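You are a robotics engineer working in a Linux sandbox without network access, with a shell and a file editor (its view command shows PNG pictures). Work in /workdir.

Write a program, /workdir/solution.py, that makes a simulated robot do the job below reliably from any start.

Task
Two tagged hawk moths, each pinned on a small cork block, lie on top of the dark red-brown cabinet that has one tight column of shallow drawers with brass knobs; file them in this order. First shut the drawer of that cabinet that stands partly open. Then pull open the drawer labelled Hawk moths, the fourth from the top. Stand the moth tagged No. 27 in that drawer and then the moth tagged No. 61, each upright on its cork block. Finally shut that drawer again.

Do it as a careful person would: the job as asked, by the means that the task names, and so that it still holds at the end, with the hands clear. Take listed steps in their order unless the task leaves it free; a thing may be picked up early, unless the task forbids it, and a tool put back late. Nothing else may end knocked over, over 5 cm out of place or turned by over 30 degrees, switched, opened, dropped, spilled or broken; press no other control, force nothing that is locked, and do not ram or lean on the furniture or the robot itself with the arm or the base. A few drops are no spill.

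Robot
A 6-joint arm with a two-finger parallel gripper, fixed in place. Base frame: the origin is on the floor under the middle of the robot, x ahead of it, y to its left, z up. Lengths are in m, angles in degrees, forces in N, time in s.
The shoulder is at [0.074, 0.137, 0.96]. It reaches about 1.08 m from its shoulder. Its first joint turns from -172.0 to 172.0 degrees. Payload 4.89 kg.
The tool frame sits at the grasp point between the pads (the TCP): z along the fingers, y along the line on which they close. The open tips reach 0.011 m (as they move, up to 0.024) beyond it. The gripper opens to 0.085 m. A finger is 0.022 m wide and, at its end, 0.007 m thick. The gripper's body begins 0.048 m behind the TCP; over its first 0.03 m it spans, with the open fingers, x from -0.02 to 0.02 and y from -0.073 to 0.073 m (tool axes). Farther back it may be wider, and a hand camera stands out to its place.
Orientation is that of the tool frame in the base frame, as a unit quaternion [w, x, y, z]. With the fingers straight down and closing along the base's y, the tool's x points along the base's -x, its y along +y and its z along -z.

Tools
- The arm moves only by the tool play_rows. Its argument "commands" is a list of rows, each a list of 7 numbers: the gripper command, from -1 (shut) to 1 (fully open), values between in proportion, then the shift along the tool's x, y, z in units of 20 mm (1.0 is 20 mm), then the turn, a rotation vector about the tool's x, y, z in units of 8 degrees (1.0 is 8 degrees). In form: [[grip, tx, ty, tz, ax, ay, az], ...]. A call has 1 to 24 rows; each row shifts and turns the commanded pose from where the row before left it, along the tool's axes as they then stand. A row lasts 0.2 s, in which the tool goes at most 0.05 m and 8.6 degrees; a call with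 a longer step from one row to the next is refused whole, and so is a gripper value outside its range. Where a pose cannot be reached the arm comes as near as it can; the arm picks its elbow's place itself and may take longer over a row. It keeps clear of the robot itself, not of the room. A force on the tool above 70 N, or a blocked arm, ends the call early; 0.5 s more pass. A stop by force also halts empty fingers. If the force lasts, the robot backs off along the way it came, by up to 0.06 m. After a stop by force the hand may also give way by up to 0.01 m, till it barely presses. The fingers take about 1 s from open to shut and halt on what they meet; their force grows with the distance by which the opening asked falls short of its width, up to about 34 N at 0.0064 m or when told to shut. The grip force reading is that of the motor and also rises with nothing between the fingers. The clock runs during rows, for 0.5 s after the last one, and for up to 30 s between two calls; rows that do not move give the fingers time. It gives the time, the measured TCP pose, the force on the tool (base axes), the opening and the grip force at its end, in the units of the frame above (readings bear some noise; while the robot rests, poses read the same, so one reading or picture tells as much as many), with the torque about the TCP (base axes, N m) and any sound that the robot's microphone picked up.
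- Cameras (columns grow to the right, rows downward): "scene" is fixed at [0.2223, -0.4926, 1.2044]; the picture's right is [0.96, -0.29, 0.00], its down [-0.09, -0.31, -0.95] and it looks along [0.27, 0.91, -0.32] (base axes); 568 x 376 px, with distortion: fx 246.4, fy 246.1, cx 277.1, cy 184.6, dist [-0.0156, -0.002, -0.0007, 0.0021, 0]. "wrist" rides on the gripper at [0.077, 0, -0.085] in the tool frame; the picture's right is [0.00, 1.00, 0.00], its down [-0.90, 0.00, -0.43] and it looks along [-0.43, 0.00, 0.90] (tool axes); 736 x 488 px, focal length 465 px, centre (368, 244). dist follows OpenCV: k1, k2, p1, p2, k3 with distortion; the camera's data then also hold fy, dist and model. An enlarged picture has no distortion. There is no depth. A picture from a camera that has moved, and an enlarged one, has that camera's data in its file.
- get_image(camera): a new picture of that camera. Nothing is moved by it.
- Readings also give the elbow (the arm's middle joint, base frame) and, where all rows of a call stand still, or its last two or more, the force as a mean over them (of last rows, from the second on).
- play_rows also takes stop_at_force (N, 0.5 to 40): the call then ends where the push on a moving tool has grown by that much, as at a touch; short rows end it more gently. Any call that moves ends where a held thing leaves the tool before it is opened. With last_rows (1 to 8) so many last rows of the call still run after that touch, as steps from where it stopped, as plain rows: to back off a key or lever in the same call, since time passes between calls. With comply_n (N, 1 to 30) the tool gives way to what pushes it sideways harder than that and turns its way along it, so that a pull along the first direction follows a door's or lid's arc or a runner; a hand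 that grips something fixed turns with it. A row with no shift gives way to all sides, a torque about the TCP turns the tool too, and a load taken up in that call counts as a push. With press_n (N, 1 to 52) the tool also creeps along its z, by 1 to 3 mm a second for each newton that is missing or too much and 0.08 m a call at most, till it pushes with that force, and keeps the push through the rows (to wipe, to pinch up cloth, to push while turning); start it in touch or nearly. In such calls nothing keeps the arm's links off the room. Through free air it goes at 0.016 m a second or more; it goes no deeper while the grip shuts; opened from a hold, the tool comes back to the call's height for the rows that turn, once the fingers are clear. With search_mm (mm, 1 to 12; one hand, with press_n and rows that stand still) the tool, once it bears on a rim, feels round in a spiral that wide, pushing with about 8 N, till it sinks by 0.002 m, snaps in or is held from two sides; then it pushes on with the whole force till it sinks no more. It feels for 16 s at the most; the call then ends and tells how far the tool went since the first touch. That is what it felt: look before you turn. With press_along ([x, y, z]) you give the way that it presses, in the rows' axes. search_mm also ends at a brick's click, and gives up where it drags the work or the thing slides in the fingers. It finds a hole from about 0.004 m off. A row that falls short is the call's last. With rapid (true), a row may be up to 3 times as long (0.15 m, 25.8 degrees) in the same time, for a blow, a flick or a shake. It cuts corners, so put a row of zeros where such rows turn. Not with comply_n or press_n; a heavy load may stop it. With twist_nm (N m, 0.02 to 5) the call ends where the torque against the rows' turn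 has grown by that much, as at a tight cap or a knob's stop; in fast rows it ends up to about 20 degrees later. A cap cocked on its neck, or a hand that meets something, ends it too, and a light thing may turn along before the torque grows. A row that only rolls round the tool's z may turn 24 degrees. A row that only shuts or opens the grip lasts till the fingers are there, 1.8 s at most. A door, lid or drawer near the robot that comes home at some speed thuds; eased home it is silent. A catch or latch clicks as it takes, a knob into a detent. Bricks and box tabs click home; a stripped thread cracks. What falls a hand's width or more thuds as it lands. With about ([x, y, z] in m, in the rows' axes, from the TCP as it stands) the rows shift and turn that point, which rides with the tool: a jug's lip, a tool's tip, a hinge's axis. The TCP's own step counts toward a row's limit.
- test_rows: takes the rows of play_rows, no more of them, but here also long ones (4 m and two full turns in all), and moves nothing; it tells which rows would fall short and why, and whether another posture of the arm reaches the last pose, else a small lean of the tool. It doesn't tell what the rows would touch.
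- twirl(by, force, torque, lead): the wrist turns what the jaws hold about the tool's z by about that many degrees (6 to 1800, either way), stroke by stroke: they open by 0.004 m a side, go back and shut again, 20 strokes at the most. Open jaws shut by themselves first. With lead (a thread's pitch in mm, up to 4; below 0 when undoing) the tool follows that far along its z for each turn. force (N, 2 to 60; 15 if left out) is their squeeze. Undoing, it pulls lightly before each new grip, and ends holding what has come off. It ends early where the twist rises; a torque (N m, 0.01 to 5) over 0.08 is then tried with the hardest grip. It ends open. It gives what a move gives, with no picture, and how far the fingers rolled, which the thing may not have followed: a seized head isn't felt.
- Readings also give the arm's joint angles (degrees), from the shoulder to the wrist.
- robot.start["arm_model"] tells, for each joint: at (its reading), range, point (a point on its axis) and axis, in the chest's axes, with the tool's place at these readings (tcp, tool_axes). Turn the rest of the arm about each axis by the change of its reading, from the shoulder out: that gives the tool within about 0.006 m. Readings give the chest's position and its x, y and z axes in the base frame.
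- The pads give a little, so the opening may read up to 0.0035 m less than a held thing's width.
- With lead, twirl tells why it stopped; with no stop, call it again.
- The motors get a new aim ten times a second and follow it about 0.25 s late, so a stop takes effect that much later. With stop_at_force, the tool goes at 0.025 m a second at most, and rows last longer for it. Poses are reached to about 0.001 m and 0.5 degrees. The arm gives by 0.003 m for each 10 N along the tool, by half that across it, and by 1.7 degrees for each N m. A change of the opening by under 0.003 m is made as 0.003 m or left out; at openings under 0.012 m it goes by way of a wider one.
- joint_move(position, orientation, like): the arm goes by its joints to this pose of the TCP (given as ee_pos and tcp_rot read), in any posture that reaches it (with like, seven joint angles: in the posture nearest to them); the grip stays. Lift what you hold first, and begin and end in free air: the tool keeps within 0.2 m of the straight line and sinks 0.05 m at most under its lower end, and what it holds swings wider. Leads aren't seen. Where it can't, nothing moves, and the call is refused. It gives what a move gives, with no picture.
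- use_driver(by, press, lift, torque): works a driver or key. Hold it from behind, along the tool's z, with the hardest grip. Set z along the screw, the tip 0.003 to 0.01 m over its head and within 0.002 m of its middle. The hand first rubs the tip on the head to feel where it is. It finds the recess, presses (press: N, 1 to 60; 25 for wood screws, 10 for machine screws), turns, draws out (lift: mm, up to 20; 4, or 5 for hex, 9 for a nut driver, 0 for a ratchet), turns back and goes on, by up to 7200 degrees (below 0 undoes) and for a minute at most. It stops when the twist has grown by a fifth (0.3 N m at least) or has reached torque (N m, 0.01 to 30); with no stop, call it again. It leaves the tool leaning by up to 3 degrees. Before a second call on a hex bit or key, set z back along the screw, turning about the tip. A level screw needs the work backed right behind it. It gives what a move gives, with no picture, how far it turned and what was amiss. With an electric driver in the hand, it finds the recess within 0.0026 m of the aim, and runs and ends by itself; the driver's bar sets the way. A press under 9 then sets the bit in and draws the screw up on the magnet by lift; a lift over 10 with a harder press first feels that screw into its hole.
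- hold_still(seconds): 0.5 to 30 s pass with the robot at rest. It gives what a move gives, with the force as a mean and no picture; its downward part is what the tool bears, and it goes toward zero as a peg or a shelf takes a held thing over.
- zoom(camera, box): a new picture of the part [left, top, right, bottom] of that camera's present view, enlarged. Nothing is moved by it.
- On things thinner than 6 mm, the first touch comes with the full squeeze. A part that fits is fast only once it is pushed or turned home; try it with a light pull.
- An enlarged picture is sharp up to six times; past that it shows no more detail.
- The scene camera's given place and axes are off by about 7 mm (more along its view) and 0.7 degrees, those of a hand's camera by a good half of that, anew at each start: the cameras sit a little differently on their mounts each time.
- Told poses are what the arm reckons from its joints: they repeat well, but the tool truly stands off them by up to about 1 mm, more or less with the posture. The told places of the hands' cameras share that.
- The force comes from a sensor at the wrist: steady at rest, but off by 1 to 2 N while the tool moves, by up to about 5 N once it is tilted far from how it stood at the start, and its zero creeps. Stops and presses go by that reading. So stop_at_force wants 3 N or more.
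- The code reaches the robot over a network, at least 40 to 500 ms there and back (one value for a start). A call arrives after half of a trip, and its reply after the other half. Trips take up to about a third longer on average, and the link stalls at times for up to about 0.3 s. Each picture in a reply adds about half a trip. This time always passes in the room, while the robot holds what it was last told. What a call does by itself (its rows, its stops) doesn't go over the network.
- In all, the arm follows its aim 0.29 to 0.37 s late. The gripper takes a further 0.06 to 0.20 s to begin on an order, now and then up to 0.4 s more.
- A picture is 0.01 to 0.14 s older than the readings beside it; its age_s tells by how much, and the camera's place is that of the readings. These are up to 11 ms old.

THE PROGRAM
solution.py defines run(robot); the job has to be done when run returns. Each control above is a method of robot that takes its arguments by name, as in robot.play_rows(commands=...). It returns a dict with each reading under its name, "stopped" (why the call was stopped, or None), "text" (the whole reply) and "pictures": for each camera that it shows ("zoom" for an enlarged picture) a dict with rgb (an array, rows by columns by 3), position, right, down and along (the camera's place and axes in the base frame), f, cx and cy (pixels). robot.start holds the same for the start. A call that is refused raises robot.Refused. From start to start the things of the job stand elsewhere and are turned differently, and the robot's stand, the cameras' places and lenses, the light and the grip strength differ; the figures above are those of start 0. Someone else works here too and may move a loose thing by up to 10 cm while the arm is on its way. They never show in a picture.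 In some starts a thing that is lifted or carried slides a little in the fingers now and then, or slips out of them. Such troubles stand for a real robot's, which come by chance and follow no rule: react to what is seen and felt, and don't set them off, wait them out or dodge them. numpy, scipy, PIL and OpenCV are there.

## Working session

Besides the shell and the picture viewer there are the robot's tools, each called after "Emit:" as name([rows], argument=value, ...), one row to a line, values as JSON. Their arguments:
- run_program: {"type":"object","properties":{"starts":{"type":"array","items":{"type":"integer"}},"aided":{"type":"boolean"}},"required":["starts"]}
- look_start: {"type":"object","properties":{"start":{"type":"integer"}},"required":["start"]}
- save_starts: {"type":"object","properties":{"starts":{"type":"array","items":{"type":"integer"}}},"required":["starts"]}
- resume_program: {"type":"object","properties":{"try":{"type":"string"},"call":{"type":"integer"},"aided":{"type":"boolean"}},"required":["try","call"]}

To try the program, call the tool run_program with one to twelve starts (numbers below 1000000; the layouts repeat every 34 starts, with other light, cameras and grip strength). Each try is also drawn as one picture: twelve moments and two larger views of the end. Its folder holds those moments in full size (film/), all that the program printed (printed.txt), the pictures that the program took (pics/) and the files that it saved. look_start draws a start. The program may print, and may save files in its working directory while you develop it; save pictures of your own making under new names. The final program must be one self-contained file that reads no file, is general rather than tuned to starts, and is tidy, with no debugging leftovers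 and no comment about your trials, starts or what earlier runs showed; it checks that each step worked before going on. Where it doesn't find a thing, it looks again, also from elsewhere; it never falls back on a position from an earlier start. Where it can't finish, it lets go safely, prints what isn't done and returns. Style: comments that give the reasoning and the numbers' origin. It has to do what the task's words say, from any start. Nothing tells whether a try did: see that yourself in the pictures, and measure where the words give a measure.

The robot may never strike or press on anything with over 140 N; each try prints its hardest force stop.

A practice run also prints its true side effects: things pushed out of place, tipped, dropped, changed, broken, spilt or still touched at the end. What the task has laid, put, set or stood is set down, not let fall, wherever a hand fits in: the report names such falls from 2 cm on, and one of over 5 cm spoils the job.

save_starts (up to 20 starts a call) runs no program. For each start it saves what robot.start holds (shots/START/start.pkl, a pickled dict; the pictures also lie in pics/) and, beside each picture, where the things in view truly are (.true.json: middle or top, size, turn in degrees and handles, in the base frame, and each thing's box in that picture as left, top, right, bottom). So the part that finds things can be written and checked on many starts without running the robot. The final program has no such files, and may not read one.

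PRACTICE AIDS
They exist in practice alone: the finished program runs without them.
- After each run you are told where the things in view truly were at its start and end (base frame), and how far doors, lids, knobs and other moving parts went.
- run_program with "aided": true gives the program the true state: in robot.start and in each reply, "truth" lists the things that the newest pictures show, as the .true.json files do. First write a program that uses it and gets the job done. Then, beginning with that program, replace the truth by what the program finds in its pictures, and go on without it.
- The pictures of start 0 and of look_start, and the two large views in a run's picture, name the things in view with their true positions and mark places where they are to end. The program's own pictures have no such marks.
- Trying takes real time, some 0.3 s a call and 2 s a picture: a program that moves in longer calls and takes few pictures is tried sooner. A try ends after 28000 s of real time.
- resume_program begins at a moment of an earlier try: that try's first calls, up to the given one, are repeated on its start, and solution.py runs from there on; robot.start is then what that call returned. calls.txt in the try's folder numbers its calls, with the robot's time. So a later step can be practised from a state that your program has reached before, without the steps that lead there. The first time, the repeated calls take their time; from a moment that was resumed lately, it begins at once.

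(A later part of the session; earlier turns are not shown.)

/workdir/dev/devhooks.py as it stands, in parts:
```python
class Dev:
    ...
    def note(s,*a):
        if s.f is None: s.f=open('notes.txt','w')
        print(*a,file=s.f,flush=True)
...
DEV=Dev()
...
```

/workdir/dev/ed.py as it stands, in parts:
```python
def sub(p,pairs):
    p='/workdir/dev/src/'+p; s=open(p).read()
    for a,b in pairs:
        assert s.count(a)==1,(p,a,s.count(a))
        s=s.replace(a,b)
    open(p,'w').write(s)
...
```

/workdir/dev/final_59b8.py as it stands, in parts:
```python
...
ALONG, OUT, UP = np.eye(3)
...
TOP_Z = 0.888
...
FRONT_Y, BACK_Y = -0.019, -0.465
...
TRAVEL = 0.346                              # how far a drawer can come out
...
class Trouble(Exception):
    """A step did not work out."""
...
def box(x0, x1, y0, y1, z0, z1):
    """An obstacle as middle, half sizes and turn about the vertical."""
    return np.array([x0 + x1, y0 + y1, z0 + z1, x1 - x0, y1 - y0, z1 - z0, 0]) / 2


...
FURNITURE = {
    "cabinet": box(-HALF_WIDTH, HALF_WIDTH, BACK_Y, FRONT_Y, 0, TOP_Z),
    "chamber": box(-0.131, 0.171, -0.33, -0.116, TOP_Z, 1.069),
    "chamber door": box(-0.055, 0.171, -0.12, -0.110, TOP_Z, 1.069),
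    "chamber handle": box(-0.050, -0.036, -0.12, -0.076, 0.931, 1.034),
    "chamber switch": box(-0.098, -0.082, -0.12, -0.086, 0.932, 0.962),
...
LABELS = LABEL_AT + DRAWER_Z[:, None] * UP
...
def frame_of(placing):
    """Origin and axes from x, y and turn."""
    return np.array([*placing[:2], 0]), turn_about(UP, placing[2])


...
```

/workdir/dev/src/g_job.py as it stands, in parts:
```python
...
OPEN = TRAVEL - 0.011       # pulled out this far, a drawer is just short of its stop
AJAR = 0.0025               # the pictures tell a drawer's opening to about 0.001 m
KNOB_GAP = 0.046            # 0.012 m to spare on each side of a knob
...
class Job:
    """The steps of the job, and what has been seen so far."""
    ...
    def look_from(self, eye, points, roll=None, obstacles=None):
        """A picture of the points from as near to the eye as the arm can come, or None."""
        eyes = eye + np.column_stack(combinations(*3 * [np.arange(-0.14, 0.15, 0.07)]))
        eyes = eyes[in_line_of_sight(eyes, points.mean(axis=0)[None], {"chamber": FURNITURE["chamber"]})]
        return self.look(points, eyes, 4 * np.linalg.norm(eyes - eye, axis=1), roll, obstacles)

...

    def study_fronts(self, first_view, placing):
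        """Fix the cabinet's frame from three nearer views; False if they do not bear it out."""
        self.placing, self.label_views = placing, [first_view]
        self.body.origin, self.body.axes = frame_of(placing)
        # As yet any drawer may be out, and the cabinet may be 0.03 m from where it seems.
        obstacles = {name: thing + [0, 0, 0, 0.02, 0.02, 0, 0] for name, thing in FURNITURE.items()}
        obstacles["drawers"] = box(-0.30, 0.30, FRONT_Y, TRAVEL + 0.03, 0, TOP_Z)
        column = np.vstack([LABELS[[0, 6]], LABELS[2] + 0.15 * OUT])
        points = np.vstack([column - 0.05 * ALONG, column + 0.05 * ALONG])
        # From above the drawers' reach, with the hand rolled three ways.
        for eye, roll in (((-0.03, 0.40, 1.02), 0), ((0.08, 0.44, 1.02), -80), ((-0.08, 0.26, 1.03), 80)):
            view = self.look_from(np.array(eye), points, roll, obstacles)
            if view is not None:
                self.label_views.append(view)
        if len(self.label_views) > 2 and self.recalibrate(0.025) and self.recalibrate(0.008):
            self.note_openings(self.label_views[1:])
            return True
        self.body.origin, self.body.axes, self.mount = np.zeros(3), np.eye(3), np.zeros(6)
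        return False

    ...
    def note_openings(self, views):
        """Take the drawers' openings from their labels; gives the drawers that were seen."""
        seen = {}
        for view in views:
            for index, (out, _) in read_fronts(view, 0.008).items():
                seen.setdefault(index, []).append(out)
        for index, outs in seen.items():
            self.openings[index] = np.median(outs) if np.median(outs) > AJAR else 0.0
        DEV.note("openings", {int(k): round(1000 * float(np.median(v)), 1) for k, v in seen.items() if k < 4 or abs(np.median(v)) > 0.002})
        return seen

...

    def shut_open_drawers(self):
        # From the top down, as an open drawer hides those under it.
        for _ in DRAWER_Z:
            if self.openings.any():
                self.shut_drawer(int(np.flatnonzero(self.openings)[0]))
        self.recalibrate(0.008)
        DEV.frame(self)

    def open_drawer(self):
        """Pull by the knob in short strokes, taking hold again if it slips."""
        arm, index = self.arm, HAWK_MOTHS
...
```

```bash
cd /workdir; cat dev/src/f_see.py
```

```text
# ---------------------------------------------------------------- seeing the cabinet

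LABELS = LABEL_AT + DRAWER_Z[:, None] * UP


def pale_patches(view):
    """Both ends, in pixels, of each small pale patch on dark red-brown wood.

    In the blue channel the labels are several times as bright as wood and brass."""
    blue = cv2.GaussianBlur(view.rgb[..., 2], (0, 0), 0.6)
    ground = cv2.morphologyEx(cv2.blur(blue, (3, 3)), cv2.MORPH_OPEN, np.ones((41, 41)))
    pale = (blue > 1.6 * ground + 8) & (blue > 0.55 * ground + 0.45 * cv2.dilate(blue, np.ones((7, 7))))
    _, numbers, stats, _ = cv2.connectedComponentsWithStats(pale.astype(np.uint8))
    patches = []
    for number in np.flatnonzero((stats[:, 4] > 20) & (stats[:, 4] < 6000)):
        left, top, width, height = stats[number, :4]
        area = np.s_[max(top - 5, 0):top + height + 5, max(left - 5, 0):left + width + 5]
        patch = filled(numbers[area] == number)
        rim = cv2.dilate(patch, np.ones((9, 9))) > cv2.dilate(patch, np.ones((5, 5)))
        around, within = (np.median(view.rgb[area][part], axis=0) for part in (rim, patch > 0))
        # Red around it and twice as bright within; unlike brass, paper is not short of blue.
        if around[0] > 1.25 * around[1] and within[1] > 2 * around[1] and within[2] > 0.55 * within[0]:
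            middle, way, (length, _) = long_axis(patch)
            patches.append(middle + [area[1].start, area[0].start] + np.outer([-0.5, 0.5], length * way))
    return np.array(patches).reshape(-1, 2, 2)


def filled(mask):
    """The convex hull of a mask: it closes the lettering in a label."""
    hull = cv2.convexHull(cv2.findNonZero(mask.astype(np.uint8)))
    return cv2.fillConvexPoly(np.zeros(mask.shape, np.uint8), hull, 1)


def long_axis(mask):
    """Middle, direction and size of the rectangle that has the mask's moments."""
    pixels = np.argwhere(mask)[:, ::-1]
    spread, ways = np.linalg.eigh(np.cov(pixels.T))
    return pixels.mean(axis=0), ways[:, 1] * np.copysign(1, ways[0, 1]), np.sqrt(12 * np.abs(spread[::-1]))


def find_cabinet(view):
    """The cabinet's x, y and turn in the base frame, roughly, or None.

    Each patch is tried as each drawer's label.  The right choice puts five or more
    patches of a label's length at the drawers' heights, one over the other."""
    patches = pale_patches(view)
    middles = patches.mean(axis=1)
    best, most = None, 4.5
    for middle, z in itertools.product(middles, LABELS[:, 2]):
        spot = view.at_height(middle, z)
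        column = view.project(spot + (LABELS[:, 2:] - z) * UP)
        pitch = np.linalg.norm(np.gradient(column, axis=0), axis=1)
        apart = np.linalg.norm(column[:, None] - middles, axis=-1)
        ends = view.at_height(patches[apart.argmin(axis=1)], LABELS[:, 2:])
        spans = ends[:, 1] - ends[:, 0]
        miss = apart.min(axis=1) / (0.15 * pitch + 1e-9)
        hit = (miss < 1) & (np.abs(np.linalg.norm(spans, axis=1) / LABEL_SIZE[0] - 1) < 0.3)
        score = np.sum(1 - 0.5 * miss[hit] ** 2)
        if score > most and (spot - view.eye) @ view.axes[:, 2] > 0:
            best, most = (ends[hit].mean(axis=(0, 1)), spans[hit]), score
    if best is None:
        return None
    spot, spans = best
    outs = np.cross(UP, spans)
    out = unit(np.median(outs * np.sign(outs @ (view.eye - spot))[:, None], axis=0))
    along = np.cross(out, UP)
    origin = spot - LABEL_AT[0] * along - LABEL_AT[1] * out
    return np.array([*origin[:2], np.degrees(np.arctan2(along[1], along[0]))])


def trace_label(view, middle):
    """Two points on the middle line of a label near that place, in pixels, or None."""
    step = 0.0004       # finer than the camera's pixels; the patch is a label and the doubt around it
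    points = sheet(middle, ALONG, -UP, (0.115, 0.056), step)
    blue = view.colours(points)[..., 2]
    dark, light = np.percentile(blue, [30, 88])
    count, numbers, stats, _ = cv2.connectedComponentsWithStats((blue > 0.6 * dark + 0.4 * light).astype(np.uint8))
    if count < 2:
        return None
    centre, way, size = long_axis(filled(numbers == 1 + np.argmax(stats[1:, 4])))
    if np.any(np.abs(size * step - LABEL_SIZE) > [0.004, 0.005]):
        return None     # partly hidden, or not as far away as that place
    ends = step * (centre + np.outer([-0.5, 0.5], LABEL_SIZE[0] / step * way))
    return view.project(points[0, 0] + ends[:, :1] * ALONG - ends[:, 1:] * UP)


def read_fronts(view, doubt):
    """For each drawer whose label shows: how far out it is, and the label's traced ends.

    The doubt is how far the cabinet may be from where it is believed to be."""
    fronts = {}
    for middle in pale_patches(view).mean(axis=1):
        places = view.at_height(middle, LABELS[:, 2])
        aside, out, _ = (places - LABELS).T
        possible = np.flatnonzero((np.abs(aside) < doubt) & (out > -2 * doubt) & (out < TRAVEL + doubt))
        for index in possible[np.argsort(np.abs(out[possible]))]:       # shut is likelier than open
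            ends = trace_label(view, places[index])
            if ends is not None:
                fronts[index] = view.at_height(ends.mean(axis=0), LABELS[index, 2])[1] - LABEL_AT[1], ends
                break
    return fronts


def frame_of(placing):
    """Origin and axes from x, y and turn."""
    return np.array([*placing[:2], 0]), turn_about(UP, placing[2])


def calibrate(views, placing, mount, doubt):
    """Refine the cabinet's placing and the camera's mount on the shut drawers' labels.

    The camera sits about 0.004 m and 0.4 degrees off its told place; views with the
    hand rolled differently tell that apart from where the cabinet is."""
    sights = []
    for view in views:
        fronts = read_fronts(view.place(*frame_of(placing), mount), doubt)
        sights += [(view, LABELS[index] + np.outer([-0.5, 0.5], LABEL_SIZE[0] * ALONG), ends)
                   for index, (out, ends) in fronts.items() if abs(out) < 2 * doubt]

    def misfit(guess):
        for view in views:
            view.place(*frame_of(guess[:3]), guess[3:])
        # Each error is weighed by its usual size; a label is traced to about 0.4 pixels.
        pixels = [(view.project(points) - ends).ravel() / 0.4 for view, points, ends in sights]
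        return np.concatenate(pixels + [guess[3:6] / 0.004, guess[6:] / 0.35])

    if len(sights) < 4:
        return None
    fit = least_squares(misfit, np.r_[placing, mount], loss="soft_l1", f_scale=2.0, x_scale="jac")
    misfit(fit.x)
    return fit.x[:3], fit.x[3:]


# ---------------------------------------------------------------- seeing the moths

# The right half of a moth from above, in mm of its own frame, traced in enlarged pictures.
PINK_PARTS = [(0, 1), (3, 0), (12, -3.5), (8, -7), (3, -4), (2.7, -8), (0.7, -17), (0, -17)]
WHOLE_MOTH = [(0, 9), (3, 5), (26, 7), (18, -2.5), (8, -1), (14, -4), (8, -8), (3, -4), (0.7, -17), (0, -17)]


def pinkness(colours):
    """About 0 for cork and pine and 0.15 for a moth's pink, in light or shade.

    It is taken against the brightest nearby, which mutes the dark red wood beside a block."""
    red, green, blue = np.moveaxis(colours, -1, 0)
    return (red + blue - 2 * green) / (cv2.blur(cv2.dilate(red + green + blue, np.ones((9, 9))), (7, 7)) + 12)


def blueness(colours):
    """Whatever its kind, a moth is bluer than cork and pine."""
    red, _, blue = np.moveaxis(colours, -1, 0)
    return 0.25 * np.log((blue + 6) / (red + 6))


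def shape_matches(view, area, z, tint, outline, least, yaws=range(0, 360, 9)):
    """Specimens standing at that height in an area (x0, x1, y0, y1), the plainest first.

    A tint of the picture, laid flat at 0.001 m a pixel, must correlate with the outline
    by at least so much, in a disc that just holds the outline."""
    outline, yaws = np.vstack([outline, np.multiply(outline, [-1, 1])[::-1]]), np.array(yaws, float)
    reach = int(np.linalg.norm(outline, axis=1).max()) + 1
    middle = np.array([np.mean(area[:2]), np.mean(area[2:]), z])
    feet = sheet(middle, ALONG, OUT, np.diff(area)[::2] + 0.002 * reach, 0.001)
    image = tint(cv2.GaussianBlur(view.colours(feet + WING_Z * UP), (0, 0), 0.6))
    inside = np.s_[reach:-reach, reach:-reach]
    disc = np.hypot(*np.ogrid[-reach:reach + 1, -reach:reach + 1]) <= reach
    disc = (disc / disc.sum()).astype(np.float32)
    # The small constant keeps mere grain on a plain surface from scoring.
    spread = np.sqrt(np.abs(cv2.filter2D(image ** 2, -1, disc) - cv2.filter2D(image, -1, disc) ** 2) + 0.012 ** 2)
    scores = []
    for axes in turn_about(UP, yaws):
        corners = np.round(4 * (outline @ axes[:2, :2].T + reach) + 1.5).astype(np.int32)     # four times as fine
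        fine = cv2.fillPoly(np.zeros(4 * np.array(disc.shape), np.float32), [corners], 1)
        shape = cv2.GaussianBlur(cv2.resize(fine, disc.shape, interpolation=cv2.INTER_AREA), (0, 0), 0.7)
        shape -= np.sum(disc * shape)
        scores.append((cv2.filter2D(image, -1, disc * shape / np.sqrt(np.sum(disc * shape ** 2))) / spread)[inside])
    score, yaw = np.max(scores, axis=0), yaws[np.argmax(scores, axis=0)]
    peaks = (score > least) & (score == cv2.dilate(score, np.ones((61, 61))))
    return [Block(feet[inside][peaks][i], wrap(yaw[peaks][i])) for i in np.argsort(-score[peaks])]


def fit_edges(view, block):
    """Refine a pose, within 0.002 m and 6 degrees, by the contrast across the block's edges.

    These are the four edges of its top and the lower edges of the sides in view."""
    dx, dy, spin = combinations(np.arange(-4, 5), np.arange(-4, 5), np.arange(-6, 7))
    feet, yaws = block.foot + 0.0005 * np.column_stack([dx, dy, 0 * dx]), block.yaw + spin
    outward = turn_about(UP, (yaws[:, None] + [0, 90, 180, 270]).ravel())[:, :, 0].reshape(-1, 4, 3)
    middles = feet[:, None] + outward * BLOCK[[0, 1, 0, 1], None] / 2
    along = np.cross(UP, outward) * BLOCK[[1, 0, 1, 0], None]
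    lower = middles[:, :, None] + np.linspace(-0.44, 0.44, 12)[:, None] * along[:, :, None]
    edges = np.stack([lower + BLOCK[2] * UP, lower], axis=1)
    across = 0.0008 * outward[:, None, :, None]
    inner, outer = (np.log(view.colours((edges + way).reshape(len(feet), -1, 3)) + 6) for way in (-across, across))
    # Thirds of an edge count apart, as the ground may change along it; the root keeps
    # one strong edge from outweighing the others.
    change = np.sqrt(np.linalg.norm((inner - outer).reshape(-1, 2, 4, 3, 4, 3).mean(axis=4), axis=-1)).mean(axis=3)
    shows = np.clip(dot(unit(view.eye - middles), outward) / 0.1, 0, 1)
    best = np.argmax(np.sum(change[:, 0] + shows * np.maximum(change[:, 1] - 0.25, 0), axis=1))
    return Block(feet[best], wrap(yaws[best]))


def moths_on_top(view):
    """The pink specimens that stand on the cabinet, if seen whole and from 40 degrees up or more.

    A moth in full view correlates by 0.8 to 0.9, red wood and other things by up to 0.7."""
    solid = {name: thing for name, thing in FURNITURE.items() if name != "loose things"}
    top = -HALF_WIDTH, HALF_WIDTH, BACK_Y, FRONT_Y
    return [fit_edges(view, block) for block in shape_matches(view, top, TOP_Z, pinkness, PINK_PARTS, 0.75)
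            if unit(view.eye - block.foot)[2] > 0.64 and framed((block.foot - view.eye) @ view.axes)
            and in_line_of_sight(view.eye[None], block.foot[None] + WING_Z * UP, solid)[0]]


def specimens_in_drawer(view, area, z):
    """The pink specimens on a drawer's floor, and the others; bare pine correlates by up to 0.5."""
    pink = shape_matches(view, area, z, pinkness, PINK_PARTS, 0.65)
    others = [block for block in shape_matches(view, area, z, blueness, WHOLE_MOTH, 0.55) if not among(block, pink)]
    return [fit_edges(view, block) for block in pink], [fit_edges(view, block) for block in others]


def still_there(view, block):
    """The block's place in a near view, or None if the moth is not within 0.006 m of it.

    It may lie in the hand's shadow or be seen at a slant, so less likeness will do."""
    area = np.repeat(block.foot[:2], 2) + [-0.01, 0.01, -0.01, 0.01]
    for seen in shape_matches(view, area, block.foot[2], pinkness, PINK_PARTS, 0.5, [block.yaw]):
        if among(seen, [block], 0.006):
            return fit_edges(view, Block(seen.foot, block.yaw))
    return None


# The tags' lettering at 0.4 mm a character: "No.", then each number of TAG_ORDER.
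LETTERING = """
    .++++.....+++.................... ..................... .....++.+............
    ..+###....+#..................... ..................... ....++..++...........
    ...++#+....+..................... ..................... ...+#...+#...........
    ...+.##....+..................... ..................... ...##....+...........
    ...+.+#+...+....++++++........... ....+.+#+...#######.. ...##.........++#....
    ...+..##...+...+#...+#+.......... ...#...##+.+#######.. ..+##..++.....+##....
    ...+..+##..+...##....##.......... ..+#...+#+..#....++.. ..+##...+#.....##+...
    ...+...##+.+..+#+....##.......... ...+...##........+... ..+##...+#+....+#+...
    ...+....##++..+#+....##.......... .......#+.......++... ..+#+....##....+#+...
    ...+....+##+..+#+....##.......... ......++.......+#.... ..+#+....##....+#+...
    ...+.....##+...#+....##.......... .....+.........#+.... ...##...+#+....+#+...
    ..++.....+##...##....#+...+#+.... ....++..+#+....#..... ...+#...+#+....##+...
    ..+#+.....#+....#+..+#....##+.... ...#######+...+#..... ....#+..++.....##+...
    ..++.............+++......++..... ...+++++++....##..... .....+++.......+++...
    ................................. ..............##..... .....................
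    ................................. ..............##..... .....................
"""


def tag_corners(block):
    """The tag is 0.026 by 0.008 m and stands 0.001 m off the cork."""
    x, z = combinations([-0.013, 0.013], [0.002, 0.010])
    return block.foot + np.column_stack([x, np.full(4, -BLOCK[1] / 2 - 0.001), z]) @ block_axes(block).T


def read_tag(view, block):
    """The number on a specimen's tag, or None if it is not plainly one of the two."""
    rows = [[[".+#".index(mark) for mark in word] for word in line.split()] for line in LETTERING.strip().split("\n")]
    prefix, *numbers = (np.array(word, np.float32) for word in zip(*rows))
    texts = [cv2.GaussianBlur(cv2.resize(np.hstack([prefix, number]), None, fx=2, fy=2), (0, 0), 1.2)
             for number in numbers]
    best, digits = 0.55, None
    # Seen at a slant, a degree's error in the block's turn tilts the writing by several.
    for yaw in block.yaw + np.arange(-3, 3.1, 0.75):
        face = sheet(tag_corners(block).mean(axis=0), turn_about(UP, yaw)[:, 0], -UP, (0.04, 0.028), 0.0002)
        light = np.log(cv2.GaussianBlur(view.colours(face).sum(axis=-1), (0, 0), 0.8) + 10)
        ink = cv2.morphologyEx(light, cv2.MORPH_CLOSE, np.ones((9, 9))) - light
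        for text in texts:
            _, match, _, (left, top) = cv2.minMaxLoc(cv2.matchTemplate(ink, text, cv2.TM_CCOEFF_NORMED))
            if match > best:
                best, digits = match, ink[top:top + len(text), left:left + text.shape[1]][:, 2 * prefix.shape[1]:]
    if digits is None:
        return None
    matches = [np.corrcoef(digits.ravel(), text[:, 2 * prefix.shape[1]:].ravel())[0, 1] for text in texts]
    # The right digits correlate by about 0.9 and the wrong ones by about 0.3.
    return TAG_ORDER[np.argmax(matches)] if max(matches) > max(0.55, min(matches) + 0.25) else None
```

```bash
cd /workdir; grep -h -A8 "^pushed" runs/01[0-36]_*/notes.txt | grep -E "^pushed|^openings" | awk '/^pushed/{i=$2; f=$3*1000; getline; s=$0; sub(/.*[{ ]/,"",t); n=index(s," " i ": "); if(n==0) n=index(s,"{" i ": "); v=substr(s,n+4,6); gsub(/[,}].*/,"",v); printf "%s:%.1f/%s  ", i, f, v; c++; if(c%10==0) print ""}'; echo; cat dev/src/a_head.py | head -60; grep -n "LABEL_AT\|DRAWER_Z =" dev/src/b_model.py
```

```text
2:0.0/-0.6  3:0.0/0.2  2:0.0/-0.1  3:0.0/-0.2  2:0.0/-0.2  3:0.0/0.2  2:0.0/0.7  0:0.0/0.1  3:0.0/1.1  2:0.0/0.5  
2:0.0/1.9  0:0.0/1.7  3:0.0/0.8  2:0.0/-0.5  3:0.0/0.4  2:0.0/-0.8  3:0.0/0.8  2:0.0/0.5  3:0.0/0.9  2:0.0/0.0  
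3:0.0/0.3  2:0.0/0.0  3:0.0/0.3  2:0.0/0.8  3:0.0/0.8  2:0.0/1.0  3:0.0/0.7  2:0.0/-0.1  3:0.0/0.6  2:0.0/1.3  
3:0.0/0.7  2:0.0/-0.2  3:0.0/0.4  2:0.0/-0.0  3:0.0/-0.1  2:0.0/1.1  3:0.0/-1.0  2:0.0/0.3  3:0.0/-0.2  2:0.0/0.4  
3:0.0/0.6  2:0.0/1.1  3:0.0/0.5  2:0.0/-0.0  3:0.0/0.6  2:0.0/0.3  3:0.0/0.6  2:0.0/-0.4  3:0.0/0.1  2:0.0/-0.2  
3:0.0/0.7  2:0.0/-0.1  3:0.0/-0.8  2:0.0/-1.4  3:0.0/-0.0  2:0.0/0.2  3:0.0/0.0  2:-1.5/0.1  3:-1.9/-0.2  2:-0.4/0.8  
2:2.2/1.0  3:1.1/-0.1  2:-2.5/0.8  3:-3.0/0.7  2:-2.1/0.7  2:-3.3/-0.5  3:-2.8/-0.2  2:0.3/0.8  2:-1.1/0.3  2:1.4/1.2  
0:2.1/1.5  2:-2.2/1.0  0:-1.4/0.3  
"""File two pinned hawk moths in the fourth drawer of the insect cabinet.

The hand camera finds the cabinet by its column of labels.  From then on all
places are in the cabinet's frame: the origin is on the floor under the shut
knobs, x runs along the front toward the labels, y points out of the front and
z up.  Lengths are in m, forces in N and angles in degrees unless marked.
"""
import itertools
from collections import namedtuple
from functools import partial

import cv2
import numpy as np
from scipy.optimize import least_squares
from scipy.spatial.transform import Rotation

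ALONG, OUT, UP = np.eye(3)

# The cabinet, measured in rectified pictures of its front and top.
TOP_Z = 0.888
HALF_WIDTH = 0.28
FRONT_Y, BACK_Y = -0.019, -0.465
DRAWER_Z = 0.839 - 0.066 * np.arange(12)    # middle of each front, from the top
TRAVEL = 0.346                              # how far a drawer can come out
LABEL_AT = np.array([0.157, -0.0184, 0.0033])   # a label's middle, from its drawer's knob
LABEL_SIZE = (0.077, 0.024)
KNOB_RADIUS = 0.011                         # its head is centred on y = 0
INSIDE_X, INSIDE_Y = 0.256, -0.034          # inner side walls, inner front wall
FLOOR_DROP, RIM_RISE = 0.027, 0.032         # a drawer's floor and rim from DRAWER_Z

# A specimen, measured in enlarged pictures.  Its own x runs from wing tip to wing
# tip, its y toward the head; the tag is on the block's face under the tail.
BLOCK = np.array([0.056, 0.048, 0.012])
WING_Z, PIN_Z = 0.023, 0.034                # above the block's foot

# The job.
HAWK_MOTHS = 3                              # the fourth drawer from the top
TAG_ORDER = ("27", "61")

# The hand camera's place and its right, down and view axes in the tool frame.
CAMERA_AT = np.array([0.077, 0.0, -0.085])
CAMERA_AXES = np.array([[0.0, -0.9025, -0.4308], [1.0, 0.0, 0.0], [0.0, -0.4308, 0.9025]])
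FULL_GAP = 0.085


class Trouble(Exception):
    """A step did not work out."""


# ---------------------------------------------------------------- geometry

def unit(v):
    v = np.asarray(v, float)
    return v / np.linalg.norm(v, axis=-1, keepdims=True)


def dot(a, b):
    return np.sum(a * b, axis=-1)
```

```bash
cd /workdir/dev; cp -r src src_v3; cat ed.py; python3 - <<'EOF'
from ed import sub
sub("src/g_job.py", [
('''    def study_fronts(self, first_view, placing):
        """Fix the cabinet's frame from three nearer views; False if they do not bear it out."""
        self.placing, self.label_views = placing, [first_view]
        self.body.origin, self.body.axes = frame_of(placing)
        # As yet any drawer may be out, and the cabinet may be 0.03 m from where it seems.
        obstacles = {name: thing + [0, 0, 0, 0.02, 0.02, 0, 0] for name, thing in FURNITURE.items()}
        obstacles["drawers"] = box(-0.30, 0.30, FRONT_Y, TRAVEL + 0.03, 0, TOP_Z)
        column = np.vstack([LABELS[[0, 6]], LABELS[2] + 0.15 * OUT])
        points = np.vstack([column - 0.05 * ALONG, column + 0.05 * ALONG])
        # From above the drawers' reach, with the hand rolled three ways.
        for eye, roll in (((-0.03, 0.40, 1.02), 0), ((0.08, 0.44, 1.02), -80), ((-0.08, 0.26, 1.03), 80)):
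            view = self.look_from(np.array(eye), points, roll, obstacles)
            if view is not None:
                self.label_views.append(view)
''',
'''    def look_at_fronts(self, eye, first, roll=None):
        """A picture of seven drawers from that one down, with room for one that is out, or None."""
        # As yet any drawer may be out, and the cabinet may be 0.03 m from where it seems.
        obstacles = {name: thing + [0, 0, 0, 0.02, 0.02, 0, 0] for name, thing in FURNITURE.items()}
        obstacles["drawers"] = box(-0.30, 0.30, FRONT_Y, TRAVEL + 0.03, 0, TOP_Z)
        column = np.vstack([LABELS[[first, first + 6]], LABELS[first + 2] + 0.15 * OUT])
        points = np.vstack([column - 0.05 * ALONG, column + 0.05 * ALONG])
        return self.look_from(np.array(eye), points, roll, obstacles)

    def study_fronts(self, first_view, placing):
        """Fix the cabinet's frame from three nearer views; False if they do not bear it out."""
        self.placing, self.label_views = placing, [first_view]
        self.body.origin, self.body.axes = frame_of(placing)
        # From above the drawers' reach, with the hand rolled three ways.
        for eye, roll in (((-0.03, 0.40, 1.02), 0), ((0.08, 0.44, 1.02), -80), ((-0.08, 0.26, 1.03), 80)):
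            view = self.look_at_fronts(eye, 0, roll)
            if view is not None:
                self.label_views.append(view)
'''),
('''                seen.setdefault(index, []).append(out)
        for index, outs in seen.items():
            self.openings[index] = np.median(outs) if np.median(outs) > AJAR else 0.0
        DEV.note("openings", {int(k): round(1000 * float(np.median(v)), 1) for k, v in seen.items() if k < 4 or abs(np.median(v)) > 0.002})
''',
'''                # A label is placed by its known height, so the error grows as the view gets flatter.
                _, away, above = np.abs(view.eye - LABELS[index] - out * OUT)
                seen.setdefault(index, []).append((out, AJAR * max(away / (above + 1e-6), 1)))
        for index, readings in seen.items():
            out, least = np.median(readings, axis=0)
            self.openings[index] = out if out > least else 0.0
        DEV.note("openings", {int(k): (1000 * np.median(v, axis=0)).round(1).tolist() for k, v in seen.items()})
'''),
('''    def shut_open_drawers(self):
        # From the top down, as an open drawer hides those under it.
''',
'''    def shut_open_drawers(self):
        # If none has shown yet, look from the side and further down.
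        for eye, first in (((-0.18, 0.46, 1.00), 0), ((0.05, 0.56, 0.75), 5), ((-0.20, 0.54, 0.80), 5)):
            view = None if self.openings.any() else self.look_at_fronts(eye, first)
            if view is not None:
                self.note_openings([view])
        if not self.openings.any():
            raise Trouble("no drawer is seen to stand open")
        # From the top down, as an open drawer hides those under it.
'''),
('AJAR = 0.0025               # the pictures tell a drawer\'s opening to about 0.001 m',
 'AJAR = 0.0025               # a view from 45 degrees up tells a drawer\'s opening to about 0.001 m'),
])
EOF
cat build.sh; cat droptest.py | head -30
```

```text
def sub(p,pairs):
    p='/workdir/dev/src/'+p; s=open(p).read()
    for a,b in pairs:
        assert s.count(a)==1,(p,a,s.count(a))
        s=s.replace(a,b)
    open(p,'w').write(s)
def between(p,a,b,new):
    p='/workdir/dev/src/'+p; s=open(p).read(); i=s.index(a); j=s.index(b,i) if b else len(s)
    open(p,'w').write(s[:i]+new+s[j:])
#!/bin/sh
# build.sh dev|final
cd /workdir/dev
if [ "$1" = final ]; then cat src/[a-z]_*.py | grep -v '^ *DEV\.' > ../solution.py; else cat src/[a-z]_*.py devhooks.py > ../solution.py; fi
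python3 -m py_compile ../solution.py && wc -l ../solution.py; rm -rf ../__pycache__

# fault injection: open the fingers once per moth somewhere on the carry
_follow0=Arm.follow
_dropped=set()
def _follow(self,positions,rots,**o):
    import sys
    f=sys._getframe(1)
    if f.f_code.co_name=='move_moth':
        job=f.f_locals['self']; key=job.waiting[0]; g=f.f_locals['grasp']; b=f.f_locals['block']
        if key not in _dropped and b.foot[2]==TOP_Z:
            _dropped.add(key)
            rng=np.random.default_rng(int(abs(job.placing[0])*1e7))
            u=rng.random(4)[2*len(_dropped)-2:]
            feet=positions-(rots@g.rot.T)@(g.pos-b.foot)
            first=int(np.argmax(feet[:,1]>-0.035)); last=int(np.argmax((feet[:,2]<0.78)))
            k=first+int(u[0]*(last-first))
            _follow0(self,positions[:k+1],rots[:k+1])
            DEV.note('DROP',key,k,len(positions),feet[k].round(3))
            self.set_gap(g.width+0.008); self.set_gap(g.width-0.008)
            return 'dropped'
    return _follow0(self,positions,rots,**o)
Arm.follow=_followTraceback (most recent call last):
  File "<stdin>", line 2, in <module>
  File "/workdir/dev/ed.py", line 2, in sub
    p='/workdir/dev/src/'+p; s=open(p).read()
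                               ~~~~^^^
FileNotFoundError: [Errno 2] No such file or directory: '/workdir/dev/src/src/g_job.py'
```

```bash
cd /workdir/dev; python3 - <<'EOF'
from ed import sub
sub("g_job.py", [
('''    def study_fronts(self, first_view, placing):
        """Fix the cabinet's frame from three nearer views; False if they do not bear it out."""
        self.placing, self.label_views = placing, [first_view]
        self.body.origin, self.body.axes = frame_of(placing)
        # As yet any drawer may be out, and the cabinet may be 0.03 m from where it seems.
        obstacles = {name: thing + [0, 0, 0, 0.02, 0.02, 0, 0] for name, thing in FURNITURE.items()}
        obstacles["drawers"] = box(-0.30, 0.30, FRONT_Y, TRAVEL + 0.03, 0, TOP_Z)
        column = np.vstack([LABELS[[0, 6]], LABELS[2] + 0.15 * OUT])
        points = np.vstack([column - 0.05 * ALONG, column + 0.05 * ALONG])
        # From above the drawers' reach, with the hand rolled three ways.
        for eye, roll in (((-0.03, 0.40, 1.02), 0), ((0.08, 0.44, 1.02), -80), ((-0.08, 0.26, 1.03), 80)):
            view = self.look_from(np.array(eye), points, roll, obstacles)
            if view is not None:
                self.label_views.append(view)
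''',
'''    def look_at_fronts(self, eye, first, roll=None):
        """A picture of seven drawers from that one down, with room for one that is out, or None."""
        # As yet any drawer may be out, and the cabinet may be 0.03 m from where it seems.
        obstacles = {name: thing + [0, 0, 0, 0.02, 0.02, 0, 0] for name, thing in FURNITURE.items()}
        obstacles["drawers"] = box(-0.30, 0.30, FRONT_Y, TRAVEL + 0.03, 0, TOP_Z)
        column = np.vstack([LABELS[[first, first + 6]], LABELS[first + 2] + 0.15 * OUT])
        points = np.vstack([column - 0.05 * ALONG, column + 0.05 * ALONG])
        return self.look_from(np.array(eye), points, roll, obstacles)

    def study_fronts(self, first_view, placing):
        """Fix the cabinet's frame from three nearer views; False if they do not bear it out."""
        self.placing, self.label_views = placing, [first_view]
        self.body.origin, self.body.axes = frame_of(placing)
        # From above the drawers' reach, with the hand rolled three ways.
        for eye, roll in (((-0.03, 0.40, 1.02), 0), ((0.08, 0.44, 1.02), -80), ((-0.08, 0.26, 1.03), 80)):
            view = self.look_at_fronts(eye, 0, roll)
            if view is not None:
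                self.label_views.append(view)
'''),
('''                seen.setdefault(index, []).append(out)
        for index, outs in seen.items():
            self.openings[index] = np.median(outs) if np.median(outs) > AJAR else 0.0
        DEV.note("openings", {int(k): round(1000 * float(np.median(v)), 1) for k, v in seen.items() if k < 4 or abs(np.median(v)) > 0.002})
''',
'''                # A label is placed by its known height, so the error grows as the view gets flatter.
                _, away, above = np.abs(view.eye - LABELS[index] - out * OUT)
                seen.setdefault(index, []).append((out, AJAR * max(away / (above + 1e-6), 1)))
        for index, readings in seen.items():
            out, least = np.median(readings, axis=0)
            self.openings[index] = out if out > least else 0.0
        DEV.note("openings", {int(k): (1000 * np.median(v, axis=0)).round(1).tolist() for k, v in seen.items()})
'''),
('''    def shut_open_drawers(self):
        # From the top down, as an open drawer hides those under it.
''',
'''    def shut_open_drawers(self):
        # If none has shown yet, look from the side and further down.
        for eye, first in (((-0.18, 0.46, 1.00), 0), ((0.05, 0.56, 0.75), 5), ((-0.20, 0.54, 0.80), 5)):
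            view = None if self.openings.any() else self.look_at_fronts(eye, first)
            if view is not None:
                self.note_openings([view])
        if not self.openings.any():
            raise Trouble("no drawer is seen to stand open")
        # From the top down, as an open drawer hides those under it.
'''),
('AJAR = 0.0025               # the pictures tell a drawer\'s opening to about 0.001 m',
 'AJAR = 0.0025               # a view from 45 degrees up tells a drawer\'s opening to about 0.001 m'),
])
EOF
cat > blindtest.py <<'EOF'

# fault injection: forget the open drawer after the survey and after the first two further looks; stop after the first step
_note0=Job.note_openings
_n=[0]
def _note(self,views):
    r=_note0(self,views); _n[0]+=1
    if _n[0]<=3: self.openings[:]=0
    return r
Job.note_openings=_note
def _stop(self): raise Trouble('test over')
Job.open_drawer=_stop
EOF
sh build.sh dev; cat blindtest.py >> ../solution.py; tail -30 devhooks.py
```

```text
1529 ../solution.py


class Dev:
    def __init__(s): s.f=None; s.n=0
    def note(s,*a):
        if s.f is None: s.f=open('notes.txt','w')
        print(*a,file=s.f,flush=True)
    def frame(s,job):
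        s.note('frame',job.placing.round(5).tolist(),job.mount.round(5).tolist())
    def blocks(s,what,job,blocks):
        s.note(what,len(blocks),' '.join('(%.0f %.0f %.0f)'%(b.foot[0]*1000,b.foot[1]*1000,b.yaw) for b in blocks))
DEV=Dev()
_view0=Job._view
def _view(self,picture):
    import sys,json
    v=_view0(self,picture)
    names=[]; f=sys._getframe(1)
    while f is not None and len(names)<6: names.append(f.f_code.co_name); f=f.f_back
    with open('views.jsonl','a') as o: print(json.dumps(dict(what=[n for n in names if n not in('picture','look','look_from')][0],by=names,rot=v.tool_rot.tolist(),origin=self.body.origin.tolist(),axes=self.body.axes.tolist(),mount=self.mount.tolist(),t=self.arm.reading['t'],openings=self.openings.tolist())),file=o)
    DEV.note('  view',DEV.n,[n for n in names if n not in('picture','look','look_from')][0],'t',self.arm.reading['t'],v.eye.round(2)); DEV.n+=1
    return v
Job._view=_view
```

Emit:
run_program(starts=[104,105,4,31])

```text
start 104: the program ran to its end; ended at 74 s after 40 calls; force stops 0; side effects: none; picture: runs/017_start104/film.png
truly, at the start (base frame, m): browns drawer middle [0.73, -0.735, 0.691], slid to 0.12 (shut 0.0, open 0.346); hawk moths drawer middle [0.73, -0.855, 0.625], slid to 0.0 (shut 0.0, open 0.346); pinned hawk moth middle [0.731, -0.722, 0.9], turned 160.0 degrees; pinned hawk moth middle [0.518, -0.81, 0.9], turned 24.0 degrees
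truly, at the end (base frame, m): browns drawer middle [0.73, -0.855, 0.691], slid to -0.0 (shut 0.0, open 0.346); hawk moths drawer middle [0.73, -0.855, 0.625], slid to 0.0 (shut 0.0, open 0.346); pinned hawk moth middle [0.731, -0.722, 0.9], turned 160.0 degrees; relaxing chamber door middle [0.785, -0.774, 0.982], turned to 0.0 degrees (shut 0.0, open 110.0); whites drawer middle [0.73, -0.855, 0.823], slid to 0.0 (shut 0.0, open 0.346); blues drawer middle [0.73, -0.855, 0.757], slid to 0.0 (shut 0.0, open 0.346); relaxing chamber middle [0.75, -0.877, 0.978], turned -180.0 degrees; glass water dish middle [0.845, -0.924, 0.922], turned 180.0 degrees
truly, parts that move: browns drawer slides from 0 (shut) to 346 (open) mm: 120 at the start, -0 to 120 on the way, -0 at the end; hawk moths drawer slides from 0 (shut) to 346 (open) mm: 0 at the start, 0 to 0 on the way, 0 at the end; cordless feather dryer switch turns from 0 (shut) to 50 (open) degrees: -0 at the start, -0 to -0 on the way, -0 at the end; relaxing chamber switch turns from 0 (shut) to 50 (open) degrees: -0 at the start, -0 to -0 on the way, -0 at the end; relaxing chamber door turns from 0 (shut) to 110 (open) degrees: 0 at the start, 0 to 0 on the way, 0 at the end; whites drawer slides from 0 (shut) to 346 (open) mm: 0 at the start, 0 to 0 on the way, 0 at the end; blues drawer slides from 0 (shut) to 346 (open) mm: 0 at the start, 0 to 0 on the way, 0 at the end; coppers drawer slides from 0 (shut) to 346 (open) mm: 0 at the start, 0 to 0 on the way, 0 at the end
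Stopped: test over.  Not done: open the Hawk moths drawer; see what is in it; file No. 27; file No. 61; see that all stand upright; shut the Hawk moths drawer.

start 105: the program ran to its end; ended at 42 s after 29 calls; force stops 0; side effects: none; picture: runs/017_start105/film.png
truly, at the start (base frame, m): browns drawer middle [0.43, -0.535, 0.691], slid to 0.12 (shut 0.0, open 0.346); pinned hawk moth middle [0.424, -0.501, 0.9], turned -54.0 degrees; pinned hawk moth middle [0.23, -0.771, 0.9], turned 29.0 degrees; screen microscope middle [-0.07, -0.684, 1.053], turned -180.0 degrees; relaxing chamber switch middle [0.34, -0.556, 0.947], turned to -0.0 degrees (shut 0.0, open 50.0); ammonites drawer middle [-0.014, -0.673, 0.788], slid to 0.0 (shut 0.0, open 0.314); specimen slide middle [-0.25, -0.554, 0.877], turned 180.0 degrees; specimen slide middle [-0.25, -0.599, 0.877], turned -176.0 degrees; specimen slide middle [-0.25, -0.644, 0.877], turned -172.0 degrees; relaxing chamber middle [0.45, -0.677, 0.978], turned -180.0 degrees
truly, at the end (base frame, m): browns drawer middle [0.43, -0.535, 0.691], slid to 0.12 (shut 0.0, open 0.346); hawk moths drawer middle [0.43, -0.655, 0.625], slid to 0.0 (shut 0.0, open 0.346); pinned hawk moth middle [0.424, -0.501, 0.9], turned -54.0 degrees; pinned hawk moth middle [0.23, -0.771, 0.9], turned 29.0 degrees; stool middle [0.514, 0.03, 0.223], turned -90.0 degrees
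truly, parts that move: browns drawer slides from 0 (shut) to 346 (open) mm: 120 at the start, 120 to 120 on the way, 120 at the end; relaxing chamber switch turns from 0 (shut) to 50 (open) degrees: -0 at the start, -0 to -0 on the way, -0 at the end; ammonites drawer slides from 0 (shut) to 314 (open) mm: 0 at the start, 0 to 0 on the way, 0 at the end; relaxing chamber door turns from 0 (shut) to 110 (open) degrees: 0 at the start, 0 to 0 on the way, 0 at the end; whites drawer slides from 0 (shut) to 346 (open) mm: 0 at the start, 0 to 0 on the way, 0 at the end; hawk moths drawer slides from 0 (shut) to 346 (open) mm: 0 at the start, 0 to 0 on the way, 0 at the end
Stopped: no drawer is seen to stand open.  Not done: shut the drawer that stands open; open the Hawk moths drawer; see what is in it; file No. 27; file No. 61; see that all stand upright; shut the Hawk moths drawer.

start 4: the program ran to its end; ended at 72 s after 40 calls; force stops 0; side effects: none; picture: runs/017_start4/film.png
truly, at the start (base frame, m): browns drawer middle [0.68, -0.685, 0.691], slid to 0.12 (shut 0.0, open 0.346); hawk moths drawer middle [0.68, -0.805, 0.625], slid to 0.0 (shut 0.0, open 0.346); pinned hawk moth middle [0.473, -0.827, 0.9], turned -60.0 degrees; pinned hawk moth middle [0.603, -0.671, 0.9], turned 125.0 degrees; specimen slide middle [0.0, -0.704, 0.877], turned 180.0 degrees; specimen slide middle [0.0, -0.749, 0.877], turned -176.0 degrees
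truly, at the end (base frame, m): browns drawer middle [0.68, -0.805, 0.691], slid to -0.0 (shut 0.0, open 0.346); hawk moths drawer middle [0.68, -0.805, 0.625], slid to 0.0 (shut 0.0, open 0.346); pinned hawk moth middle [0.603, -0.671, 0.9], turned 125.0 degrees; relaxing chamber door middle [0.735, -0.724, 0.982], turned to 0.0 degrees (shut 0.0, open 110.0); whites drawer middle [0.68, -0.805, 0.823], slid to 0.0 (shut 0.0, open 0.346); blues drawer middle [0.68, -0.805, 0.757], slid to 0.0 (shut 0.0, open 0.346); relaxing chamber middle [0.7, -0.827, 0.978], turned 180.0 degrees; glass water dish middle [0.795, -0.874, 0.922], turned 180.0 degrees
truly, parts that move: browns drawer slides from 0 (shut) to 346 (open) mm: 120 at the start, -0 to 120 on the way, -0 at the end; hawk moths drawer slides from 0 (shut) to 346 (open) mm: 0 at the start, 0 to 0 on the way, 0 at the end; relaxing chamber door turns from 0 (shut) to 110 (open) degrees: 0 at the start, 0 to 0 on the way, 0 at the end; whites drawer slides from 0 (shut) to 346 (open) mm: 0 at the start, 0 to 0 on the way, 0 at the end; blues drawer slides from 0 (shut) to 346 (open) mm: 0 at the start, 0 to 0 on the way, 0 at the end; cordless feather dryer switch turns from 0 (shut) to 50 (open) degrees: -0 at the start, -0 to -0 on the way, -0 at the end; winding crank turns from 0 (shut) to 360 (open) degrees: 0 at the start, 0 to 0 on the way, 0 at the end; coppers drawer slides from 0 (shut) to 346 (open) mm: 0 at the start, 0 to 0 on the way, 0 at the end
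Stopped: test over.  Not done: open the Hawk moths drawer; see what is in it; file No. 27; file No. 61; see that all stand upright; shut the Hawk moths drawer.

start 31: the program ran to its end; ended at 46 s after 33 calls; force stops 0; side effects: none; picture: runs/017_start31/film.png
truly, at the start (base frame, m): browns drawer middle [1.036, -0.003, 0.691], slid to 0.12 (shut 0.0, open 0.346); hawk moths drawer middle [1.121, -0.088, 0.625], slid to 0.0 (shut 0.0, open 0.346); pinned hawk moth middle [0.989, -0.03, 0.9], turned 174.0 degrees; pinned hawk moth middle [0.994, -0.281, 0.9], turned 71.0 degrees
truly, at the end (base frame, m): browns drawer middle [1.036, -0.003, 0.691], slid to 0.12 (shut 0.0, open 0.346); hawk moths drawer middle [1.121, -0.088, 0.625], slid to 0.0 (shut 0.0, open 0.346); pinned hawk moth middle [0.989, -0.03, 0.9], turned 174.0 degrees
truly, parts that move: browns drawer slides from 0 (shut) to 346 (open) mm: 120 at the start, 120 to 120 on the way, 120 at the end; hawk moths drawer slides from 0 (shut) to 346 (open) mm: 0 at the start, 0 to 0 on the way, 0 at the end; screen microscope lamp turns from 0 (shut) to 50 (open) degrees: -0 at the start, -0 to -0 on the way, -0 at the end; relaxing chamber switch turns from 0 (shut) to 50 (open) degrees: -0 at the start, -0 to -0 on the way, -0 at the end; relaxing chamber door turns from 0 (shut) to 110 (open) degrees: 0 at the start, 0 to 0 on the way, 0 at the end; whites drawer slides from 0 (shut) to 346 (open) mm: 0 at the start, 0 to 0 on the way, 0 at the end; blues drawer slides from 0 (shut) to 346 (open) mm: 0 at the start, 0 to 0 on the way, 0 at the end
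Stopped: no drawer is seen to stand open.  Not done: shut the drawer that stands open; open the Hawk moths drawer; see what is in it; file No. 27; file No. 61; see that all stand upright; shut the Hawk moths drawer.
```

```bash
cd /workdir; for s in 104 105 4 31; do echo == $s; cut -c1-260 runs/017_start$s/notes.txt; done
```

```text
== 104
  view 0 find_cabinet t 4.0 [ 0.38 -0.13  1.25]
  view 1 look_at_fronts t 10.6 [-0.03  0.4   1.02]
  view 2 look_at_fronts t 16.3 [0.08 0.44 1.02]
  view 3 look_at_fronts t 26.3 [-0.08  0.26  1.03]
openings {11: [0.0, 2.5], 10: [0.0, 2.5], 9: [0.1, 2.5], 8: [-0.0, 2.5], 7: [0.1, 2.5], 6: [0.2, 2.5], 5: [0.2, 2.5], 2: [120.3, 2.5], 1: [0.5, 4.5], 0: [0.3, 6.2]}
  view 4 look_at_fronts t 33.1 [-0.18  0.45  1.  ]
openings {11: [-0.2, 2.5], 10: [-0.0, 2.5], 9: [-0.1, 2.5], 8: [-0.0, 2.5], 7: [-0.1, 2.5], 6: [-0.1, 2.5], 5: [0.0, 2.5], 2: [120.0, 3.1], 1: [-0.2, 5.4], 0: [-0.0, 7.6]}
  view 5 look_at_fronts t 41.3 [0.05 0.55 0.75]
openings {11: [0.1, 2.5], 10: [0.1, 2.5], 9: [0.1, 2.9], 8: [0.0, 3.3], 7: [0.1, 3.9], 6: [-0.1, 4.8], 5: [-0.1, 6.1], 4: [-0.2, 8.5]}
  view 6 look_at_fronts t 48.2 [-0.2   0.53  0.8 ]
openings {11: [-0.1, 2.5], 10: [-0.1, 2.5], 9: [-0.1, 2.5], 8: [-0.2, 2.9], 7: [-0.2, 3.3], 6: [-0.3, 3.9], 5: [-0.2, 4.8], 4: [-0.0, 6.3], 2: [120.0, 12.5]}
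pushed 2 0.0019 [-1.1  1.3 -0.1]
  view 7 check_drawer t 73.4 [0.04 0.24 0.9 ]
openings {0: [5.0, 10.0], 1: [2.5, 4.9], 2: [1.9, 3.3], 3: [1.6, 2.5], 4: [1.2, 2.5]}
frame [0.73092, -0.65689, 0.00898] [-0.00337, -0.00112, 0.00649, 0.36034, -0.42059, -0.016]
== 105
  view 0 find_cabinet t 5.2 [ 0.38 -0.13  1.25]
  view 1 look_at_fronts t 9.5 [-0.03  0.4   1.02]
  view 2 look_at_fronts t 14.9 [0.08 0.44 1.02]
  view 3 look_at_fronts t 22.2 [-0.08  0.26  1.1 ]
openings {10: [0.1, 2.5], 9: [0.1, 2.5], 8: [0.1, 2.5], 7: [0.1, 2.5], 6: [0.1, 2.5], 5: [0.1, 2.5], 2: [119.9, 2.5], 1: [-0.1, 4.4], 0: [-0.2, 6.1]}
  view 4 look_at_fronts t 31.2 [-0.11  0.46  1.  ]
openings {11: [0.5, 2.5], 10: [0.7, 2.5], 9: [0.5, 2.5], 8: [0.4, 2.5], 7: [0.4, 2.5], 6: [0.4, 2.5], 5: [0.3, 2.5], 2: [120.0, 3.1], 1: [0.3, 5.4], 0: [0.3, 7.7]}
  view 5 look_at_fronts t 37.4 [0.05 0.56 0.74]
openings {11: [0.5, 2.5], 10: [0.5, 2.6], 9: [0.6, 2.9], 8: [0.6, 3.4], 7: [0.7, 4.0], 6: [0.8, 4.8], 5: [0.9, 6.2], 4: [1.5, 8.7]}
  view 6 look_at_fronts t 41.6 [-0.13  0.54  0.8 ]
openings {11: [1.5, 2.5], 10: [1.2, 2.5], 9: [1.2, 2.5], 8: [1.0, 2.9], 7: [0.8, 3.3], 6: [0.8, 4.0], 5: [1.1, 4.9], 4: [1.4, 6.4]}
== 4
  view 0 find_cabinet t 5.3 [ 0.38 -0.13  1.25]
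  view 1 look_at_fronts t 11.3 [-0.03  0.4   1.02]
  view 2 look_at_fronts t 16.9 [0.08 0.44 1.02]
  view 3 look_at_fronts t 26.7 [-0.08  0.26  1.03]
openings {11: [-0.1, 2.5], 10: [-0.2, 2.5], 9: [-0.2, 2.5], 8: [-0.0, 2.5], 7: [0.0, 2.5], 6: [-0.0, 2.5], 5: [0.1, 2.5], 2: [120.3, 2.5], 1: [0.5, 4.3], 0: [0.7, 5.9]}
  view 4 look_at_fronts t 32.8 [-0.18  0.46  1.  ]
openings {11: [0.1, 2.5], 10: [0.0, 2.5], 9: [-0.1, 2.5], 8: [-0.1, 2.5], 7: [-0.1, 2.5], 6: [-0.0, 2.5], 5: [-0.1, 2.5], 2: [119.9, 3.1], 1: [-0.8, 5.3], 0: [-1.1, 7.5]}
  view 5 look_at_fronts t 41.0 [0.05 0.56 0.75]
openings {11: [0.7, 2.5], 10: [0.7, 2.5], 9: [0.9, 2.9], 8: [0.9, 3.3], 7: [0.8, 3.9], 6: [1.0, 4.7], 5: [1.5, 6.0], 4: [2.1, 8.3]}
  view 6 look_at_fronts t 47.6 [-0.2   0.54  0.8 ]
openings {11: [0.1, 2.5], 10: [0.2, 2.5], 9: [0.2, 2.5], 8: [0.3, 2.9], 7: [0.1, 3.3], 6: [0.1, 3.9], 5: [0.1, 4.8], 4: [0.1, 6.2], 2: [120.0, 11.8]}
pushed 2 0.0017 [-2.2 -1.7  2.1]
  view 7 check_drawer t 71.8 [0.03 0.24 0.91]
openings {0: [3.9, 9.2], 1: [2.3, 4.8], 2: [1.8, 3.2], 3: [1.4, 2.5], 4: [1.0, 2.5]}
frame [0.68123, -0.60653, 0.03918] [0.0019, 0.00248, -0.00231, 0.20635, 0.01519, -0.09691]
== 31
  view 0 find_cabinet t 3.4 [ 0.38 -0.13  1.25]
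  view 1 find_cabinet t 7.5 [0.37 0.13 1.25]
  view 2 look_at_fronts t 13.2 [-0.03  0.4   1.02]
  view 3 look_at_fronts t 18.1 [0.08 0.44 1.02]
  view 4 look_at_fronts t 26.9 [-0.08  0.26  1.03]
openings {9: [-0.0, 2.5], 8: [-0.1, 2.5], 7: [-0.1, 2.5], 6: [-0.1, 2.5], 5: [0.1, 2.5], 2: [119.9, 2.5], 1: [0.3, 4.4], 0: [0.7, 6.1], 10: [0.2, 2.5]}
  view 5 look_at_fronts t 32.4 [-0.18  0.46  0.99]
openings {10: [-0.7, 2.5], 9: [-0.8, 2.5], 8: [-0.7, 2.5], 7: [-0.7, 2.5], 6: [-0.7, 2.5], 5: [-0.6, 2.5], 2: [119.4, 3.2], 1: [-0.5, 5.5], 0: [-0.2, 7.9]}
  view 6 look_at_fronts t 39.4 [0.05 0.56 0.75]
openings {11: [-1.5, 2.5], 10: [-1.5, 2.6], 9: [-1.3, 2.9], 8: [-1.4, 3.4], 7: [-1.3, 4.0], 6: [-1.2, 4.8], 5: [-1.4, 6.2], 4: [-1.5, 8.7]}
  view 7 look_at_fronts t 45.5 [-0.2   0.54  0.8 ]
openings {11: [-0.6, 2.5], 10: [-0.5, 2.5], 9: [-0.3, 2.6], 8: [-0.4, 2.9], 7: [-0.3, 3.4], 6: [0.0, 4.0], 5: [0.1, 4.9], 4: [0.8, 6.4]}
```

```bash
cd /workdir; sh dev/build.sh final; md5sum solution.py; grep -c "DEV" solution.py; awk 'length>120' solution.py | wc -l; python3 -m pyflakes solution.py 2>&1 | head; cp solution.py dev/final_v4.py
```

```text
1494 ../solution.py
e6eb17e73d8d8d4041ef67deef021868  solution.py
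0
0
python3.13: No module named pyflakes
```

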